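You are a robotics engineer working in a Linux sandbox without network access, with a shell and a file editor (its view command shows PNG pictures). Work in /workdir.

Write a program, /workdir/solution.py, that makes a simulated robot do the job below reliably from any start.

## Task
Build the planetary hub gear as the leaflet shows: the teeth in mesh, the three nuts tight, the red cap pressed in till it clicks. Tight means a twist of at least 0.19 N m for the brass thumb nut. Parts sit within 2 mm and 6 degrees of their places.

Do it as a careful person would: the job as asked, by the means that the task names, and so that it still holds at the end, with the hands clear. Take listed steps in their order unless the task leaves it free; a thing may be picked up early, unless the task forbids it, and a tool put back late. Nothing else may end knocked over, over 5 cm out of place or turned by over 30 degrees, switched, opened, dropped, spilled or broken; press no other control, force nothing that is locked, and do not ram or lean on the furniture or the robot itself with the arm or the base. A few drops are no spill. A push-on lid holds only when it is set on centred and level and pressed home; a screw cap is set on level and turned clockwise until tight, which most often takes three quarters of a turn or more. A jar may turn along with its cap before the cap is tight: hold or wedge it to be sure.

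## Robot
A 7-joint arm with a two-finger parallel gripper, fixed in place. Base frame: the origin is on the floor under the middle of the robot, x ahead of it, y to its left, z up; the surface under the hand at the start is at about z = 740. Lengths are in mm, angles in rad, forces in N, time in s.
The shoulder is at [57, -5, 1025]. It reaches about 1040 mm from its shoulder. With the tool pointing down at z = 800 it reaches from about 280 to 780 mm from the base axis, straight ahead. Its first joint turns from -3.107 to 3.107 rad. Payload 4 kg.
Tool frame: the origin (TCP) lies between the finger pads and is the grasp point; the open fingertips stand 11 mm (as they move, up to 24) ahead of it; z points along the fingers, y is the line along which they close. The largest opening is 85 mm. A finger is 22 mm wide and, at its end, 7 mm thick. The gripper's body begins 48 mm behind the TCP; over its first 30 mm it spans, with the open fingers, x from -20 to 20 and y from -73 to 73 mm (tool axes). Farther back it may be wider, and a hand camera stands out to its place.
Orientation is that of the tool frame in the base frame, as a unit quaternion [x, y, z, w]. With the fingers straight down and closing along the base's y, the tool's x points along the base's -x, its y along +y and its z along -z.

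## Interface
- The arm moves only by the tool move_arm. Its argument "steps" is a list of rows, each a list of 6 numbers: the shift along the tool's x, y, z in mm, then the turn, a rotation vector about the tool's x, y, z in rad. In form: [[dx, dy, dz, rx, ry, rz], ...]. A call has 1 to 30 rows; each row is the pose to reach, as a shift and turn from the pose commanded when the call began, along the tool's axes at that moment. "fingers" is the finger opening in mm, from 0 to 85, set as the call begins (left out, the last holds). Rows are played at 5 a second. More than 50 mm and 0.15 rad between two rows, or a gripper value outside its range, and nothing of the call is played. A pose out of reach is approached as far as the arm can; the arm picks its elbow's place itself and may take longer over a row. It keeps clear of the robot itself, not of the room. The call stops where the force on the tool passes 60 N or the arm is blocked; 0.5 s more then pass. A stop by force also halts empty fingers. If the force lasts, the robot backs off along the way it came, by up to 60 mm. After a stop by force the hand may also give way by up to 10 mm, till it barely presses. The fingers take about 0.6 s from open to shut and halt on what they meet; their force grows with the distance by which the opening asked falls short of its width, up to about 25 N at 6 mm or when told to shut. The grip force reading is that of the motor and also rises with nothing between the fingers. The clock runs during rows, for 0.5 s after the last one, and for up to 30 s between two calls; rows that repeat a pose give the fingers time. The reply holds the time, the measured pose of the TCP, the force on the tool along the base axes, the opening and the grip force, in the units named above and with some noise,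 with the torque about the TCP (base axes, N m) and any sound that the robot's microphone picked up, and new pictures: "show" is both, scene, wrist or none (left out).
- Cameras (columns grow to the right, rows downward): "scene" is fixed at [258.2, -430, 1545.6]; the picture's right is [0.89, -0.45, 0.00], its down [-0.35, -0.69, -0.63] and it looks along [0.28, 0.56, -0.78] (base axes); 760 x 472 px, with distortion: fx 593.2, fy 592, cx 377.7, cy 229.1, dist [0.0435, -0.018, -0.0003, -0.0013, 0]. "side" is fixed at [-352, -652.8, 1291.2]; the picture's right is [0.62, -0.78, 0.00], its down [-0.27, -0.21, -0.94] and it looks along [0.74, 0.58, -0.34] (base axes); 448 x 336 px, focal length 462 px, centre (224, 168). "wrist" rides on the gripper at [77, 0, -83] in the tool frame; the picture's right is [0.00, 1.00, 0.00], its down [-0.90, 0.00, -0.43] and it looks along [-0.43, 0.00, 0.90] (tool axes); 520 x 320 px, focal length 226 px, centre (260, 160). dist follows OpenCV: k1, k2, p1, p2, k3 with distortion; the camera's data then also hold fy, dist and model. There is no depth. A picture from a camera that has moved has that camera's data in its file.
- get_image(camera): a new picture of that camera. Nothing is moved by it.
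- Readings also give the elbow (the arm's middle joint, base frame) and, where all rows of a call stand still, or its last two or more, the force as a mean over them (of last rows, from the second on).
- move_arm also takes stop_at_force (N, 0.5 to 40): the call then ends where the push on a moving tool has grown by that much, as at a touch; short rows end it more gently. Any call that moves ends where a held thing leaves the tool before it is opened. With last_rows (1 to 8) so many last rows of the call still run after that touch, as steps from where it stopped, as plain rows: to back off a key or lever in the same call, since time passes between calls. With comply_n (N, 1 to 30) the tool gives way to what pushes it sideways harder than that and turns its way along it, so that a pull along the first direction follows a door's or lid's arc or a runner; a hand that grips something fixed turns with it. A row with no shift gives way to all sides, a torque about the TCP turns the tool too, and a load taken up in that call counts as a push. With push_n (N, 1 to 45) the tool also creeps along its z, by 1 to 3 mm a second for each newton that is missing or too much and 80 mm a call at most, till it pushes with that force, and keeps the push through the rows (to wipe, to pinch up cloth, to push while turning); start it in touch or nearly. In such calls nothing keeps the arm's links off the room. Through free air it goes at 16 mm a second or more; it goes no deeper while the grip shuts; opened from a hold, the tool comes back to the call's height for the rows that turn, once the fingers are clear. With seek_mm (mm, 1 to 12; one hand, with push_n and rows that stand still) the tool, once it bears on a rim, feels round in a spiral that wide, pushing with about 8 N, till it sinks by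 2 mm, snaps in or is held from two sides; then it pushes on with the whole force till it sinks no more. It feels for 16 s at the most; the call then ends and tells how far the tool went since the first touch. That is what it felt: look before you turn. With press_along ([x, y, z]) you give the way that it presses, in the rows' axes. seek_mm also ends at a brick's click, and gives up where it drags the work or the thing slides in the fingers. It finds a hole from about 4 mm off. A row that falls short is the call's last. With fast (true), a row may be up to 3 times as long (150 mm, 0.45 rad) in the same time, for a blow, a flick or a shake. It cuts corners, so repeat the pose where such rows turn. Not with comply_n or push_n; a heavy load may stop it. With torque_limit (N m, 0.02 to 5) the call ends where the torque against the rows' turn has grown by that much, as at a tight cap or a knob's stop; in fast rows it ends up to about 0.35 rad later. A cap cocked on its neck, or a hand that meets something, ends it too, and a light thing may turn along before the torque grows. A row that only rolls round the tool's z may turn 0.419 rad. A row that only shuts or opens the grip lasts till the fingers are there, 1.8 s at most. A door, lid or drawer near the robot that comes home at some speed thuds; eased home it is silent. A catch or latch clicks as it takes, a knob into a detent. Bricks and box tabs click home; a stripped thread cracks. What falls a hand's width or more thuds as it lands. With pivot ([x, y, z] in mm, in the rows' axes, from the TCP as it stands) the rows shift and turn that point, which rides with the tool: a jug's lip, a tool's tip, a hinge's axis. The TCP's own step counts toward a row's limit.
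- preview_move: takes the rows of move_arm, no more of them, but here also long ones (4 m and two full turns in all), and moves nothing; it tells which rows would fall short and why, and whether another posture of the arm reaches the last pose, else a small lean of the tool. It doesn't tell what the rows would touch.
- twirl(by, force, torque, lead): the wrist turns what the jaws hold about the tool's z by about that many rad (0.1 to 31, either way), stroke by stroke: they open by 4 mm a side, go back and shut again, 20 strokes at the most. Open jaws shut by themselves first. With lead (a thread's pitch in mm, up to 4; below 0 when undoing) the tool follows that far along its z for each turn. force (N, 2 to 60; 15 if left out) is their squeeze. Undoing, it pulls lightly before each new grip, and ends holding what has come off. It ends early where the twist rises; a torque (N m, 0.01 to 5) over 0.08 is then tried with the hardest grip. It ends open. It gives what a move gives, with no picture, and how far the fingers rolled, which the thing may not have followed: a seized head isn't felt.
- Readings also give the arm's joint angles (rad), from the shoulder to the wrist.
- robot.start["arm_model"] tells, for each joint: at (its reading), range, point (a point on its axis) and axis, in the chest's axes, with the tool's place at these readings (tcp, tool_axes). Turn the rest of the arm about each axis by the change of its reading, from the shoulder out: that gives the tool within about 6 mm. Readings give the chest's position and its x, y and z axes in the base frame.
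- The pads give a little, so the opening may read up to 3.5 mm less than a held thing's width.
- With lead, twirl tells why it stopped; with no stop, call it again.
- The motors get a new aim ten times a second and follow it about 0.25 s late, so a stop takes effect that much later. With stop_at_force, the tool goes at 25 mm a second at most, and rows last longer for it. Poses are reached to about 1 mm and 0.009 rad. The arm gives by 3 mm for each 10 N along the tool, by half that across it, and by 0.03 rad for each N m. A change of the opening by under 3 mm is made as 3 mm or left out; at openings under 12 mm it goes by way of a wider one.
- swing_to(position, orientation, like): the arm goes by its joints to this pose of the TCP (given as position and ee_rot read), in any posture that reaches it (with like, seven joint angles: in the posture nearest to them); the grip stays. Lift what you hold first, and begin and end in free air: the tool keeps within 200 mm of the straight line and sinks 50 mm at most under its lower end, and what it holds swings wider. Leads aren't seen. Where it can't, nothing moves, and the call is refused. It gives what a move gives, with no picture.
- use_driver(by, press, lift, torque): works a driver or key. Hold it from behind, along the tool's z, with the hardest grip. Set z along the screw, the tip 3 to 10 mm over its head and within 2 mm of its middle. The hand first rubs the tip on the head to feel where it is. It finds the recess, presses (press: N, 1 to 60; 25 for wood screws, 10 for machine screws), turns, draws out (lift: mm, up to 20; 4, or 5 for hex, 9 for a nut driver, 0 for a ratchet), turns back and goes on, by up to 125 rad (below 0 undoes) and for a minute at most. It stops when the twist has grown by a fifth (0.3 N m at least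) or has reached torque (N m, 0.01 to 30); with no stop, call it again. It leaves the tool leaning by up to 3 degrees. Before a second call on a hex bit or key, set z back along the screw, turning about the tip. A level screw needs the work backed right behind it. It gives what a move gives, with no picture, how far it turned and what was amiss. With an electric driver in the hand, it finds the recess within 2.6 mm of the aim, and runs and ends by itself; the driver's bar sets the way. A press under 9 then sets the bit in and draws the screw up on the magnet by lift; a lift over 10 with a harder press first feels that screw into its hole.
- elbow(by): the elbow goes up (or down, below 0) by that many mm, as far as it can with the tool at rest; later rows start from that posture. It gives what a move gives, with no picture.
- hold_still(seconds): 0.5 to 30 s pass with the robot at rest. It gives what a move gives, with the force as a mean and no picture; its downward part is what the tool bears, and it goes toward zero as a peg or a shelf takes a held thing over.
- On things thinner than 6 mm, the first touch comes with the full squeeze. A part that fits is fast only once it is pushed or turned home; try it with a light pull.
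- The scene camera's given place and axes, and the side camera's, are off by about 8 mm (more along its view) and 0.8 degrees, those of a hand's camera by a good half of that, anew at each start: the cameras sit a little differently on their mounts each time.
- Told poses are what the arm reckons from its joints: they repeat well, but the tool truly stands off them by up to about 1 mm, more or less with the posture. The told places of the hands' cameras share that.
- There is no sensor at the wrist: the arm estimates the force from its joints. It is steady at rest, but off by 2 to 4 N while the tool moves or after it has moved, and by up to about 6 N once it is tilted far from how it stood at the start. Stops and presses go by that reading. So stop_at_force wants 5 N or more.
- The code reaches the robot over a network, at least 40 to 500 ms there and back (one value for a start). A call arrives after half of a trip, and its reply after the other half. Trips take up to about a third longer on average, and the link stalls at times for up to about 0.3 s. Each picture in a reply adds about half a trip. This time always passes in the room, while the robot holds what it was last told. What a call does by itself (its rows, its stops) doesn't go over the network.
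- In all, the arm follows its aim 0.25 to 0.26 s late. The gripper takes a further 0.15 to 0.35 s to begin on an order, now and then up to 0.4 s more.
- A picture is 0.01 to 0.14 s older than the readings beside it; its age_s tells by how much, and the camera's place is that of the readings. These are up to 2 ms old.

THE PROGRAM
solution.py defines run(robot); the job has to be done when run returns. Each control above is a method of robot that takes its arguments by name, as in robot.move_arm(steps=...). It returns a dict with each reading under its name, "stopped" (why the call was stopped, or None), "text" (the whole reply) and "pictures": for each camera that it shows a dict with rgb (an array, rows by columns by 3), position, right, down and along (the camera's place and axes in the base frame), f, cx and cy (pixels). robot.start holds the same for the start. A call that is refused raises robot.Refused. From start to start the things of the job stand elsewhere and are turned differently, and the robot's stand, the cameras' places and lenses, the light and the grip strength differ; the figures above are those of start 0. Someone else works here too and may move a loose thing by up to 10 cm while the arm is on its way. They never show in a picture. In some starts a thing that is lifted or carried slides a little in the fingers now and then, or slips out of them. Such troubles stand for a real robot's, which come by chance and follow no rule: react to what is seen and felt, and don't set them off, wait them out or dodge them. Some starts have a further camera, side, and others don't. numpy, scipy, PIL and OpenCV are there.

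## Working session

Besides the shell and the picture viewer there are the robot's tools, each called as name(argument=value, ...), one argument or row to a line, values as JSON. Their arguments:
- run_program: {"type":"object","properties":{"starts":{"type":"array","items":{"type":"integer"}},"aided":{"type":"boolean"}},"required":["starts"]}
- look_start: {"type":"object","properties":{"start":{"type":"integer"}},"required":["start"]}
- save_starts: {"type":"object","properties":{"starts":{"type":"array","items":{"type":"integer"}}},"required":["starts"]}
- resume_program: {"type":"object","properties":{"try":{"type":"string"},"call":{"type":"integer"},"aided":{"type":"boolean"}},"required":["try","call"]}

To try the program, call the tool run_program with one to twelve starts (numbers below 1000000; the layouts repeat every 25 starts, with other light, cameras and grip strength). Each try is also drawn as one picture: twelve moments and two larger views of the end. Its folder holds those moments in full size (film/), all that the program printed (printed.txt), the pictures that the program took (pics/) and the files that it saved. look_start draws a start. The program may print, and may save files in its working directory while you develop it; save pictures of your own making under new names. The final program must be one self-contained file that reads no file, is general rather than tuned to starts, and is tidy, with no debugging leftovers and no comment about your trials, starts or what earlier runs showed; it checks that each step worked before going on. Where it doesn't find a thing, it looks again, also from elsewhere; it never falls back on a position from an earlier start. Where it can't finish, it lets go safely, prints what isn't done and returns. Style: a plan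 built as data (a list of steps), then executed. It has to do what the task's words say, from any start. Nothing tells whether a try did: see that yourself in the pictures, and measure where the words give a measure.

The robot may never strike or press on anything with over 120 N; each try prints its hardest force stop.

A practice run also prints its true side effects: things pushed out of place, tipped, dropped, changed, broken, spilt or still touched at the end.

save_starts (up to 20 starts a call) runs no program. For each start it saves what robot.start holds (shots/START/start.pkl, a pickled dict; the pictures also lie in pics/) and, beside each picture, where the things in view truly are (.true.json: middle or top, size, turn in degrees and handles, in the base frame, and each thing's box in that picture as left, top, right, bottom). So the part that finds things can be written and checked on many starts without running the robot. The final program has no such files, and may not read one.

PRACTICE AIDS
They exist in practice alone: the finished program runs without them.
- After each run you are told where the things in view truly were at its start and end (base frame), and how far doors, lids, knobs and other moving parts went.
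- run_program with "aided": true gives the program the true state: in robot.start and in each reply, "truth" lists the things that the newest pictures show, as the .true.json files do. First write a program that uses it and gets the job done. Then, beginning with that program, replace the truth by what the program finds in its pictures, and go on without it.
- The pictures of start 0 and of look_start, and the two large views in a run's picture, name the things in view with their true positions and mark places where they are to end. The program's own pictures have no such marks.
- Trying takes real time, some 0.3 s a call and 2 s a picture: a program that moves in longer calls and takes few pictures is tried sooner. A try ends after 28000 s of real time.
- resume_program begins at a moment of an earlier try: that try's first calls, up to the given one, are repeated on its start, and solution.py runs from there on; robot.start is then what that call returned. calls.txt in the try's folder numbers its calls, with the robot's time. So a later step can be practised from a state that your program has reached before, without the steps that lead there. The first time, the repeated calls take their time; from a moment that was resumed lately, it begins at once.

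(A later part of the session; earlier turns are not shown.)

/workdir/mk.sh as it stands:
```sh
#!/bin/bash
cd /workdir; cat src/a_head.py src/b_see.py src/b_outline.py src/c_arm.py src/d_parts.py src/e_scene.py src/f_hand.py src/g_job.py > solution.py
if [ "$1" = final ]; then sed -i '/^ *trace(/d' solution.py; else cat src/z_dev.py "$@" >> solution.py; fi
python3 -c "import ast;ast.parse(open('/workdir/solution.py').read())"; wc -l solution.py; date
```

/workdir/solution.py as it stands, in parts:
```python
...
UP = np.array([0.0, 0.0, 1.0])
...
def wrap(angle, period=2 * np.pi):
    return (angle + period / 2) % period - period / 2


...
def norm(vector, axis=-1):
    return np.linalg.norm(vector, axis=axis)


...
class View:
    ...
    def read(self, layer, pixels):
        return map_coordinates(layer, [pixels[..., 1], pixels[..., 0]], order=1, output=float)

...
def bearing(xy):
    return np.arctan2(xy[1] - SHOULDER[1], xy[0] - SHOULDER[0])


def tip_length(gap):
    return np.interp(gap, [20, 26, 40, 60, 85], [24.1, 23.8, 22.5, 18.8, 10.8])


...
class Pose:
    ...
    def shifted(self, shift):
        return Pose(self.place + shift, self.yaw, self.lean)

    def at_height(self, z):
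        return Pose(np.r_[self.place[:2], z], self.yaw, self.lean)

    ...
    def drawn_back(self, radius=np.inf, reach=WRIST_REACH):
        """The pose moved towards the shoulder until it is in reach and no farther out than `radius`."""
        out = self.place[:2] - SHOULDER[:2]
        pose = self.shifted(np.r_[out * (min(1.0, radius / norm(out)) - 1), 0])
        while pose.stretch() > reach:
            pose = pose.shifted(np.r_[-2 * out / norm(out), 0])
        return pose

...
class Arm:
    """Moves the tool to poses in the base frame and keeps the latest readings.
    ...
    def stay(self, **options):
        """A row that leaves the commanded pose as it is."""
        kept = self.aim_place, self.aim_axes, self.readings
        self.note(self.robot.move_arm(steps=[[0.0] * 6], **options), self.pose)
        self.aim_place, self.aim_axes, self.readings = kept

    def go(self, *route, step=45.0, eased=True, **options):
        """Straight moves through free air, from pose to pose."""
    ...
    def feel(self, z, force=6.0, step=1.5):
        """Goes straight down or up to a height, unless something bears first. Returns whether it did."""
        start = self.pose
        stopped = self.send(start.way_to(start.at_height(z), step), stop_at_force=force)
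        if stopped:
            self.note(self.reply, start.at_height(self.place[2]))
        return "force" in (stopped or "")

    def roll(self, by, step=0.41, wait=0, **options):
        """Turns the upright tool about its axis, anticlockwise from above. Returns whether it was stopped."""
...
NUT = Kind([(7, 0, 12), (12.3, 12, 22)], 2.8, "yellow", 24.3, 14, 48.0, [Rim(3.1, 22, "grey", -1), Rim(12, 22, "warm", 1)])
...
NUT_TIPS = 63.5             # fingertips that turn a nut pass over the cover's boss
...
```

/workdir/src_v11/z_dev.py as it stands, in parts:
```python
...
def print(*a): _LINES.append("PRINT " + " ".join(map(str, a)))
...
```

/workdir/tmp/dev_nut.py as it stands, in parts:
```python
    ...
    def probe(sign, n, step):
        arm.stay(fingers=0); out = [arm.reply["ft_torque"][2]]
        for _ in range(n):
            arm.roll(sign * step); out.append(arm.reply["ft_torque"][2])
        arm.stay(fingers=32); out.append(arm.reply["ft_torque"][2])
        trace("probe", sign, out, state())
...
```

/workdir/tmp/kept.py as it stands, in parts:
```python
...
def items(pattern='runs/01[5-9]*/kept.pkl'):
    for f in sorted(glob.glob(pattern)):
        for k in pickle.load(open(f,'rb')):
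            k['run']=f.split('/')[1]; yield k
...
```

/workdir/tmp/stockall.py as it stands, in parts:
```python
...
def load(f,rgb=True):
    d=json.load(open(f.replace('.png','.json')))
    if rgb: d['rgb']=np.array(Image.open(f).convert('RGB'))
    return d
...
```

```bash
cd /workdir; ls . src | tr '\n' ' '; grep -n "NUT_TIPS =\|NUT_TWIST =\|NUT_TIPS,\|NUT_TWIST" solution.py | head -5; sed -n '/^class Pose/,/^class Kind/p' solution.py | head -230; grep -ln "ft_torque" *.py src/*.py
```

```text
.: mk.sh pics resume.sh runs shots solution.py solution_final_v10.py solution_final_v11.py solution_final_v8.py solution_final_v9.py src src_v1 src_v10 src_v11 src_v2 src_v3 src_v4 src_v5 src_v6 src_v7 src_v8 src_v9 start0 tmp  src: a_head.py b_outline.py b_see.py c_arm.py d_parts.py e_scene.py f_hand.py g_job.py z_dev.py 727:NUT_TIPS = 63.5             # fingertips that turn a nut pass over the cover's boss
728:NUT_TWIST = 0.4             # N m at the wrist that end a stroke: well over the 0.19 asked and the reading's noise
1847:            stopped = arm.roll(-min(angle, first - low), step, 3, fingers=opening, torque_limit=NUT_TWIST)
class Pose:
    place: np.ndarray
    yaw: float
    lean: float = 0.0

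    def axes(self):
        return attitude(self.yaw, self.lean)

    def shifted(self, shift):
        return Pose(self.place + shift, self.yaw, self.lean)

    def at_height(self, z):
        return Pose(np.r_[self.place[:2], z], self.yaw, self.lean)

    def way_to(self, end, step=45.0, eased=False):
        """Poses on the straight way to `end`, a row apart."""
        rows = max(norm(end.place - self.place) / step, np.hypot(end.yaw - self.yaw, end.lean - self.lean) / 0.13)
        count = int(np.ceil(max(rows, 1)))
        shares = np.arange(1, count + 1) / count
        if eased and rows > 0.2:
            shares = np.r_[shares[:-1], 1 - 0.25 / count, 1]
        return [Pose(self.place + (end.place - self.place) * s, self.yaw + (end.yaw - self.yaw) * s,
                     self.lean + (end.lean - self.lean) * s) for s in shares]

    def stretch(self):
        return norm(self.place - WRIST_BACK * self.axes()[:, 2] - SHOULDER)

    def in_reach(self, reach=WRIST_REACH):
        heading = bearing(self.place)
        inward = -np.sin(self.lean) * np.cos(self.yaw - heading)
        return 300 < self.stretch() < reach and abs(self.yaw - heading) < 2.5 and inward < 0.4

    def drawn_back(self, radius=np.inf, reach=WRIST_REACH):
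        """The pose moved towards the shoulder until it is in reach and no farther out than `radius`."""
        out = self.place[:2] - SHOULDER[:2]
        pose = self.shifted(np.r_[out * (min(1.0, radius / norm(out)) - 1), 0])
        while pose.stretch() > reach:
            pose = pose.shifted(np.r_[-2 * out / norm(out), 0])
        return pose

    def tips(self, gap):
        """The height of the fingers' lowest corner."""
        return self.place[2] - tip_length(gap) * np.cos(self.lean) - FINGER_HALF_WIDTH * abs(np.sin(self.lean))

    def hand(self, gap):
        """Upright cylinders (x, y, radius, bottom) that cover the hand."""
        spheres = hand_spheres(gap)
        middles = spheres[:, :3] @ self.axes().T + self.place
        return np.c_[middles[:, :2], spheres[:, 3], middles[:, 2] - spheres[:, 3]]


def way_along(route, step, eased=False):
    return [pose for start, end in zip(route, route[1:]) for pose in start.way_to(end, step, eased)]


def hand_spheres(gap):
    """Spheres (x, y, z, radius) in the tool's axes that cover the hand."""
    tip, half = tip_length(gap), gap / 2
    spheres = [(83, 0, -96, 26), (-48, 0, -130, 25), (0, 0, -110, 45), (0, 0, -180, 47), (0, 0, -250, 47)]
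    for side in (-1, 1):
        spheres += [(62, 28 * side, -150, 28), (0, 45 * side, -62, 28), (0, (half + 16) * side, tip - 50, 18)]
        spheres += [(x, (half + thick) * side, tip - back, thick)
                    for x in (-7.5, 0, 7.5) for back, thick in ((3.5, 3.5), (14, 4.5), (28, 6))]
    return np.array(spheres)


def clearance(poses, gap, obstacles):
    """How far the hand stays from some upright cylinders (x, y, radius, top)."""
    hand = np.vstack([pose.hand(gap) for pose in poses])
    near = obstacles[norm(obstacles[:, None, :2] - [pose.place[:2] for pose in poses]).min(1) < 330]
    aside = norm(hand[:, None, :2] - near[:, :2]) - near[:, 2] - hand[:, 2:3]
    return np.maximum(aside, hand[:, 3:] - near[:, 3]).min(initial=200)


class Arm:
    """Moves the tool to poses in the base frame and keeps the latest readings.

    Rows count from the commanded pose, which no reading tells: the tool only stands near it.
    So it is reckoned from the rows that were sent and drawn slowly towards the readings.
    """

    def __init__(self, robot):
        self.robot = robot
        self.mount = np.zeros(6)
        self.sounds = []
        self.note(robot.start)

    def note(self, reply, aim=None):
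        """Takes in a reply; `aim` is the pose that was commanded, if it is known."""
        self.reply, self.gap = reply, reply["finger_gap"]
        self.place, self.axes = np.array(reply["position"], float), Rotation.from_quat(reply["ee_rot"]).as_matrix()
        if reply.get("heard"):
            self.sounds.append(str(reply["heard"]))
        if aim is None:
            yaw = np.arctan2(self.axes[0, 1], -self.axes[1, 1])
            near = bearing(self.place) + 1.3 * reply["joint angles"][6]
            self.pose = Pose(self.place, near + wrap(yaw - near), np.arcsin(self.axes[2, 0]))
            self.aim_place, self.aim_axes, self.readings = self.place, self.axes, 1
            return
        miss, twist = self.place - aim.place, Rotation.from_matrix(self.axes @ aim.axes().T).as_rotvec()
        self.readings += 1
        gain = max(1 / self.readings, 0.2) * (norm(miss) < 2.0 and norm(twist) < 0.02)
        self.pose, self.aim_place = aim, aim.place + gain * miss
        self.aim_axes = Rotation.from_rotvec(gain * twist).as_matrix() @ aim.axes()

    def send(self, poses, **options):
        """Plays poses as rows. Returns why the arm stopped early, or None."""
        for first in range(0, len(poses), 22):
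            chunk = poses[first:first + 22]
            rows = [[*self.aim_axes.T @ (p.place - self.aim_place),
                     *Rotation.from_matrix(self.aim_axes.T @ p.axes()).as_rotvec()] for p in chunk]
            reply = self.robot.move_arm(steps=np.round(rows, 4).tolist(), **options)
            self.note(reply, None if reply["stopped"] else chunk[-1])
            if reply["stopped"]:
                return reply["stopped"]
        return None

    def stay(self, **options):
        """A row that leaves the commanded pose as it is."""
        kept = self.aim_place, self.aim_axes, self.readings
        self.note(self.robot.move_arm(steps=[[0.0] * 6], **options), self.pose)
        self.aim_place, self.aim_axes, self.readings = kept

    def go(self, *route, step=45.0, eased=True, **options):
        """Straight moves through free air, from pose to pose."""
        way, end = way_along([self.pose, *route], step, eased), route[-1]
        for _ in range(3):
            stopped = self.send(way, **options)
            if stopped:
                raise Trouble(f"a move ended early ({stopped})")
            if norm(self.place - end.place) > 2.0:
                self.stay()
            if norm(self.place - end.place) <= 2.0 and norm(self.axes - end.axes(), None) < 0.04:
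                return
            if norm(self.reply["contact_force"]) > 18:
                raise Trouble("something is in the hand's way")
            self.note(self.reply)
            way = self.pose.way_to(end, 10.0)
        raise Trouble("the hand does not get to its place")

    def feel(self, z, force=6.0, step=1.5):
        """Goes straight down or up to a height, unless something bears first. Returns whether it did."""
        start = self.pose
        stopped = self.send(start.way_to(start.at_height(z), step), stop_at_force=force)
        if stopped:
            self.note(self.reply, start.at_height(self.place[2]))
        return "force" in (stopped or "")

    def roll(self, by, step=0.41, wait=0, **options):
        """Turns the upright tool about its axis, anticlockwise from above. Returns whether it was stopped."""
        count = int(np.clip(np.ceil(abs(by) / step), 1, 30 - wait))
        rows = [[0.0] * 6] * wait + [[0, 0, 0, 0, 0, -by * (k + 1) / count] for k in range(count)]
        start = self.pose
        reply = self.robot.move_arm(steps=rows, **options)
        self.note(reply, None if reply["stopped"] or "push_n" in options else Pose(start.place, start.yaw + by))
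        return bool(reply["stopped"])

    def seek(self, force, width):
        """Feels round for an opening under the held part, then takes the push off again."""
        down = np.round(-self.axes[2], 3).tolist()
        self.note(self.robot.move_arm(steps=[[0.0] * 6], push_n=force, seek_mm=width, press_along=down))
        self.ease_off(force)

    def ease_off(self, force):
        """Draws the commanded pose back by as much as the arm gives under a push."""
        self.note(self.robot.move_arm(steps=[[*GIVE * force * self.axes[2], 0, 0, 0]]))

    def look(self, **options):
        self.stay(show="wrist", **options)
        view = View(self.reply["pictures"]["wrist"], self.mount)
        tip, half = tip_length(self.gap), self.gap / 2
        for side in (-1, 1):
            for xs, ys, zs in (((-12, 12), (half - 1, half + 11), (tip + 1.5, tip - 40)),
                               ((-19, 19), (12, half + 35), (tip - 36, -60))):
                view.hide(np.array([(x, side * y, z) for x in xs for y in ys for z in zs]) @ self.axes.T + self.place)
        return view

    def wrist_flipped(self):
        """Whether the wrist is bent backwards, which leaves an upright tool too little roll one way."""
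        return self.reply["joint angles"][5] < 0

    def unfold(self, end):
        """Swings to a pose with the elbow up and the last joint in the middle of its range."""
        heading = bearing(end.place)
        like = [heading, 0.15, 0.0, 1.9, 0.0, 0.9, end.yaw - heading]
        orientation = Rotation.from_matrix(end.axes()).as_quat().tolist()
        self.note(self.robot.swing_to(position=end.place.tolist(), orientation=orientation, like=like))


# ---------------------------------------------------------------- the parts

@dataclass
class Kind:
src/g_job.py
```

```bash
cd /workdir; cat resume.sh; cat > tmp/probe.py <<'E'


def run(robot):
    arm = Arm(robot)
    floor = 740.0
    for xy in ((566.0, 353.0), (586.0, 292.0), (629.3, 339.5)):
        xy = np.array(xy); wide = NUT.width + 7
        over = Pose(np.r_[xy, floor + NUT_TIPS + tip_length(NUT.width) + 16], bearing(xy))
        arm.stay(fingers=wide)
        arm.go(arm.pose.at_height(max(arm.place[2], 880)), over.at_height(880), over)
        arm.feel(arm.pose.place[2] - 16, 9.0, 4.0)
        arm.roll(0.0, wait=6, fingers=0)
        base = robot.hold_still(seconds=1.0)["ft_torque"][2]
        log = []
        for k in range(14):
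            arm.roll(-0.004)
            twist = robot.hold_still(seconds=0.5)["ft_torque"][2] - base
            log.append(round(twist, 3))
            if abs(twist) > 0.21:
                break
        print(xy, "base", base, "gap", arm.gap, "twist per 0.004 rad:", log)
        arm.roll(0.0, wait=4, fingers=wide)
        arm.go(arm.pose.at_height(880))
    arm.go(arm.pose.shifted(60 * UP).drawn_back(480))
E
cat solution_final_v11.py tmp/probe.py > solution.py; tail -1 runs/043_start424/calls.txt
```

```text
#!/bin/bash
# resume.sh RUN CALL [extra dev file]
cd /workdir; python3 - "$@" <<'P'
import pickle,sys,base64,zlib
st=pickle.load(open(f'runs/{sys.argv[1]}/states.pkl','rb'))[int(sys.argv[2])]
open('tmp/dev_resume.py','w').write("import base64 as _b, zlib as _z\n_RESUME.append(_z.decompress(_b.b64decode(%r)))\n"%base64.b64encode(zlib.compress(st)).decode()+(open(sys.argv[3]).read() if len(sys.argv)>3 else ''))
P
./mk.sh tmp/dev_resume.py
616 1347.4 s move_arm
```

resume_program(
  try="043_start424",
  call=616,
)

```text
start 424: the program ran to its end; ended at 1462 s after 106 calls; force stops 0; side effects: none; picture: runs/044_start424/film.png
truly, at the start (base frame, mm): planet carrier middle [594.0, 328.0, 768.0], turned -12.0 degrees; black ring gear middle [669.0, 599.0, 749.0], turned -9.0 degrees; planet pin middle [461.0, 529.0, 766.0], turned -89.0 degrees; planet gear middle [460.0, 339.0, 752.0], turned 97.0 degrees; planet pin middle [462.0, 485.0, 766.0], turned -89.0 degrees; planet gear middle [372.0, 196.0, 752.0], turned 105.0 degrees; planet pin middle [463.0, 441.0, 766.0], turned -89.0 degrees; planet gear middle [551.0, -32.0, 752.0], turned 6.0 degrees; bronze thrust washer middle [515.0, 197.0, 756.0], turned -83.0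 degrees; bronze thrust washer middle [521.0, 151.0, 756.0], turned -83.0 degrees; bronze thrust washer middle [526.0, 106.0, 756.0], turned -83.0 degrees; bronze thrust washer middle [532.0, 60.0, 756.0], turned -83.0 degrees; sun gear middle [488.0, -33.0, 752.0], turned -5.0 degrees; blue carrier cover middle [377.0, 652.0, 749.0], turned 131.0 degrees; brass thumb nut middle [786.0, 1.0, 751.0], turned -154.0 degrees; brass thumb nut middle [760.0, 259.0, 751.0], turned -63.0 degrees
truly, at the end (base frame, mm): planet carrier middle [594.0, 328.0, 768.0], turned -12.0 degrees; black ring gear middle [594.0, 328.0, 761.0], turned -9.0 degrees; planet pin middle [601.0, 361.0, 765.0], turned -107.0 degrees; planet gear middle [562.0, 318.0, 769.0], turned 85.0 degrees; planet pin middle [562.0, 318.0, 765.0], turned -115.0 degrees; planet gear middle [601.0, 362.0, 769.0], turned 109.0 degrees; planet pin middle [619.0, 306.0, 765.0], turned -102.0 degrees; planet gear middle [619.0, 306.0, 769.0], turned 38.0 degrees; bronze thrust washer middle [562.0, 318.0, 756.0], turned -47.0 degrees; bronze thrust washer middle [601.0, 361.0, 756.0], turned -83.0 degrees; bronze thrust washer middle [619.0, 306.0, 756.0], turned -59.0 degrees; bronze thrust washer middle [594.0, 328.0, 756.0], turned -48.0 degrees; sun gear middle [594.0, 328.0, 769.0], turned 39.0 degrees; blue carrier cover middle [594.0, 329.0, 791.0], turned 108.0 degrees; brass thumb nut middle [566.0, 353.0, 799.0], turned -155.0 degrees; brass thumb nut middle [586.0, 292.0, 799.0], turned -78.0 degrees
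[566. 353.] base 0.33 gap 24.8 twist per 0.004 rad: [0.0, -0.03, -0.02, -0.03, -0.03, 0.06, 0.0, -0.01, 0.09, 0.06, 0.0, 0.03, 0.08, 0.03]
[586. 292.] base 0.16 gap 24.1 twist per 0.004 rad: [-0.08, 0.08, 0.0, 0.09, 0.06, 0.09, -0.02, 0.08, 0.03, 0.11, 0.05, 0.04, 0.14, 0.05]
[629.3 339.5] base 0.19 gap 24.4 twist per 0.004 rad: [-0.08, 0.03, 0.01, 0.01, 0.04, 0.09, 0.02, 0.04, 0.07, 0.01, 0.02, 0.02, 0.01, 0.02]
```

```bash
cd /workdir; cp solution_final_v11.py solution.py; cmp solution.py runs/043_start424/solution.py && echo "final restored"
```

```text
final restored
```

```bash
cd /workdir; cat > tmp/probe.py <<'E'


def run(robot):
    arm = Arm(robot)
    floor = 740.0

    def twist(n=5):
        return float(np.mean([robot.hold_still(seconds=0.5)["ft_torque"][2] for _ in range(n)]))

    def turned(xy):
        arm.stay(show="wrist")
        for t in arm.reply.get("truth", []):
            if "nut" in str(t.get("name", t)):
                m = t.get("middle") or t.get("top")
                if norm(np.array(m[:2]) - xy) < 8:
                    return [v for k, v in t.items() if "turn" in k]
        return None

    for xy in ((566.0, 353.0), (586.0, 292.0), (629.3, 339.5)):
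        xy = np.array(xy); wide = NUT.width + 7
        over = Pose(np.r_[xy, floor + NUT_TIPS + tip_length(NUT.width) + 16], bearing(xy))
        arm.stay(fingers=wide)
        arm.go(arm.pose.at_height(max(arm.place[2], 880)), over.at_height(880), over)
        arm.feel(arm.pose.place[2] - 16, 9.0, 4.0)
        free = []
        for k in range(3):
            arm.roll(-0.02); free.append(twist(4))
        base = np.mean(free)
        print(xy, "free", np.round(free, 3), "angle", turned(xy))
        arm.roll(0.0, wait=6, fingers=0)
        print("  shut", round(twist() - base, 3), turned(xy), arm.reply["contact_force"], arm.reply["gripper_force"])
        for k in range(7):
            arm.roll(-0.03)
            print("  rolled", round(np.degrees(0.03 * (k + 1)), 1), "twist", round(twist() - base, 3), turned(xy) if k % 2 == 0 else "")
        arm.roll(0.0, wait=4, fingers=wide)
        print("  open", round(twist() - base, 3), turned(xy))
        arm.go(arm.pose.at_height(880))
    arm.go(arm.pose.shifted(60 * UP).drawn_back(480))
E
cat solution_final_v11.py tmp/probe.py > solution.py
```

```text
(no output)
```

resume_program(
  try="043_start424",
  call=616,
  aided=true,
)

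```text
start 424: the program crashed; ended at 1369 s after 19 calls; force stops 0; side effects: hg cap is still touched; picture: runs/045_start424/film.png
truly, at the start (base frame, mm): planet carrier middle [594.0, 328.0, 768.0], turned -12.0 degrees; black ring gear middle [669.0, 599.0, 749.0], turned -9.0 degrees; planet pin middle [461.0, 529.0, 766.0], turned -89.0 degrees; planet gear middle [460.0, 339.0, 752.0], turned 97.0 degrees; planet pin middle [462.0, 485.0, 766.0], turned -89.0 degrees; planet gear middle [372.0, 196.0, 752.0], turned 105.0 degrees; planet pin middle [463.0, 441.0, 766.0], turned -89.0 degrees; planet gear middle [551.0, -32.0, 752.0], turned 6.0 degrees; bronze thrust washer middle [515.0, 197.0, 756.0], turned -83.0 degrees; bronze thrust washer middle [521.0, 151.0, 756.0], turned -83.0 degrees; bronze thrust washer middle [526.0, 106.0, 756.0], turned -83.0 degrees; bronze thrust washer middle [532.0, 60.0, 756.0], turned -83.0 degrees; sun gear middle [488.0, -33.0, 752.0], turned -5.0 degrees; blue carrier cover middle [377.0, 652.0, 749.0], turned 131.0 degrees; brass thumb nut middle [786.0, 1.0, 751.0], turned -154.0 degrees; brass thumb nut middle [760.0, 259.0, 751.0], turned -63.0 degrees
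truly, at the end (base frame, mm): planet carrier middle [594.0, 328.0, 768.0], turned -12.0 degrees; black ring gear middle [594.0, 328.0, 761.0], turned -9.0 degrees; planet pin middle [601.0, 361.0, 765.0], turned -107.0 degrees; planet gear middle [562.0, 318.0, 769.0], turned 85.0 degrees; planet gear middle [601.0, 362.0, 769.0], turned 109.0 degrees; planet pin middle [619.0, 306.0, 765.0], turned -102.0 degrees; planet gear middle [619.0, 306.0, 769.0], turned 38.0 degrees; blue carrier cover middle [594.0, 329.0, 791.0], turned 108.0 degrees; brass thumb nut middle [566.0, 353.0, 799.0], turned -153.0 degrees; brass thumb nut middle [586.0, 292.0, 799.0], turned -78.0 degrees; brass thumb nut middle [629.0, 340.0, 799.0], turned 105.0 degrees; red hub cap middle [594.0, 329.0, 803.0], turned 97.0 degrees; pin block middle [462.0, 485.0, 749.0], turned -89.0 degrees; washer board middle [524.0, 128.0, 747.0], turned -83.0 degrees; hub gear leaflet middle [907.0, 428.0, 873.0], turned -93.0 degrees
Traceback (most recent call last):
  File "solution.py", line 1981, in run
    print(xy, "free", np.round(free, 3), "angle", turned(xy))
                                                  ~~~~~~^^^^
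  File "solution.py", line 1967, in turned
    if norm(np.array(m[:2]) - xy) < 8:
                     ~^^^^
TypeError: 'NoneType' object is not subscriptable
```

```bash
cd /workdir; cp solution_final_v11.py solution.py; cmp solution.py runs/043_start424/solution.py && echo "final restored"
```

```text
final restored
```

```bash
cd /workdir; f=$(ls shots/*/pics/*wrist*.true.json shots/*/*.true.json 2>/dev/null | head -1); python3 -c "
import json,sys
d=json.load(open('$f')); d=d if isinstance(d,list) else list(d.values())[0]; print(d[0])"
python3 - <<'E'
s=open('tmp/probe.py').read()
a=s.index('        for t in arm.reply.get("truth"'); b=s.index('    for xy in ((566')
s=s[:a]+'''        try:
            for t in arm.reply.get("truth", []):
                m = [v for k, v in t.items() if ("middle" in k or "top" in k) and np.size(v) == 3]
                if "nut" in str(t) and m and norm(np.array(m[0][:2]) - xy) < 8:
                    return [v for k, v in t.items() if "turn" in k]
        except Exception as e:
            return repr(e)
        return None

'''+s[b:]
s=s.replace("+ 16], bearing(xy))","+ 16], bearing(xy) + wrap(np.arctan2(xy[1] - 328.5, xy[0] - 594.0) + 0.15 - bearing(xy), np.pi))")
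open('tmp/probe.py','w').write(s)
E
cat solution_final_v11.py tmp/probe.py > solution.py; python3 -c "import ast;ast.parse(open('solution.py').read())"
```

```text
Traceback (most recent call last):
  File "<string>", line 3, in <module>
    d=json.load(open('shots/0/pics/000_wrist.true.json')); d=d if isinstance(d,list) else list(d.values())[0]; print(d[0])
                                                                                                                     ~^^^
TypeError: 'float' object is not subscriptable
```

resume_program(
  try="043_start424",
  call=616,
  aided=true,
)

```text
start 424: the program ran to its end; ended at 1611 s after 242 calls; force stops 0; side effects: none; picture: runs/046_start424/film.png
truly, at the start (base frame, mm): planet carrier middle [594.0, 328.0, 768.0], turned -12.0 degrees; black ring gear middle [669.0, 599.0, 749.0], turned -9.0 degrees; planet pin middle [461.0, 529.0, 766.0], turned -89.0 degrees; planet gear middle [460.0, 339.0, 752.0], turned 97.0 degrees; planet pin middle [462.0, 485.0, 766.0], turned -89.0 degrees; planet gear middle [372.0, 196.0, 752.0], turned 105.0 degrees; planet pin middle [463.0, 441.0, 766.0], turned -89.0 degrees; planet gear middle [551.0, -32.0, 752.0], turned 6.0 degrees; bronze thrust washer middle [515.0, 197.0, 756.0], turned -83.0 degrees; bronze thrust washer middle [521.0, 151.0, 756.0], turned -83.0 degrees; bronze thrust washer middle [526.0, 106.0, 756.0], turned -83.0 degrees; bronze thrust washer middle [532.0, 60.0, 756.0], turned -83.0 degrees; sun gear middle [488.0, -33.0, 752.0], turned -5.0 degrees; blue carrier cover middle [377.0, 652.0, 749.0], turned 131.0 degrees; brass thumb nut middle [786.0, 1.0, 751.0], turned -154.0 degrees; brass thumb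 nut middle [760.0, 259.0, 751.0], turned -63.0 degrees
truly, at the end (base frame, mm): planet carrier middle [594.0, 328.0, 768.0], turned -12.0 degrees; black ring gear middle [594.0, 328.0, 761.0], turned -9.0 degrees; planet gear middle [562.0, 318.0, 769.0], turned 85.0 degrees; planet pin middle [562.0, 318.0, 765.0], turned -116.0 degrees; planet gear middle [601.0, 362.0, 769.0], turned 109.0 degrees; planet gear middle [619.0, 306.0, 769.0], turned 38.0 degrees; blue carrier cover middle [594.0, 329.0, 791.0], turned 108.0 degrees; brass thumb nut middle [566.0, 353.0, 799.0], turned -153.0 degrees; brass thumb nut middle [586.0, 292.0, 799.0], turned -80.0 degrees; brass thumb nut middle [629.0, 340.0, 799.0], turned 104.0 degrees; red hub cap middle [594.0, 329.0, 803.0], turned 97.0 degrees; washer board middle [524.0, 128.0, 747.0], turned -83.0 degrees; pin block middle [462.0, 485.0, 749.0], turned -89.0 degrees
[566. 353.] free [0.288 0.28  0.272] angle None
  shut -0.05 None [0.2, 2.2, 3.1] 21.7
  rolled 1.7 twist -0.026 None
  rolled 3.4 twist -0.076 
  rolled 5.2 twist -0.078 None
  rolled 6.9 twist -0.128 
  rolled 8.6 twist -0.144 None
  rolled 10.3 twist -0.24 
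  rolled 12.0 twist -0.288 None
  open -0.276 None
[586. 292.] free [0.132 0.16  0.132] angle None
  shut 0.046 None [-0.6, -0.6, 2.9] 20.9
  rolled 1.7 twist 0.048 None
  rolled 3.4 twist 0.104 
  rolled 5.2 twist 0.124 None
  rolled 6.9 twist -0.036 
  rolled 8.6 twist -0.092 None
  rolled 10.3 twist -0.126 
  rolled 12.0 twist -0.152 None
  open -0.218 None
[629.3 339.5] free [0.202 0.18  0.06 ] angle None
  shut -0.066 None [-1.4, 1.8, 1.8] 22.0
  rolled 1.7 twist -0.004 None
  rolled 3.4 twist -0.04 
  rolled 5.2 twist -0.032 None
  rolled 6.9 twist -0.116 
  rolled 8.6 twist -0.027 None
  rolled 10.3 twist -0.054 
  rolled 12.0 twist -0.07 None
  open -0.08 None
```

```bash
cd /workdir; cp solution_final_v11.py solution.py; cmp solution.py runs/043_start424/solution.py && echo "final restored"
```

```text
final restored
```

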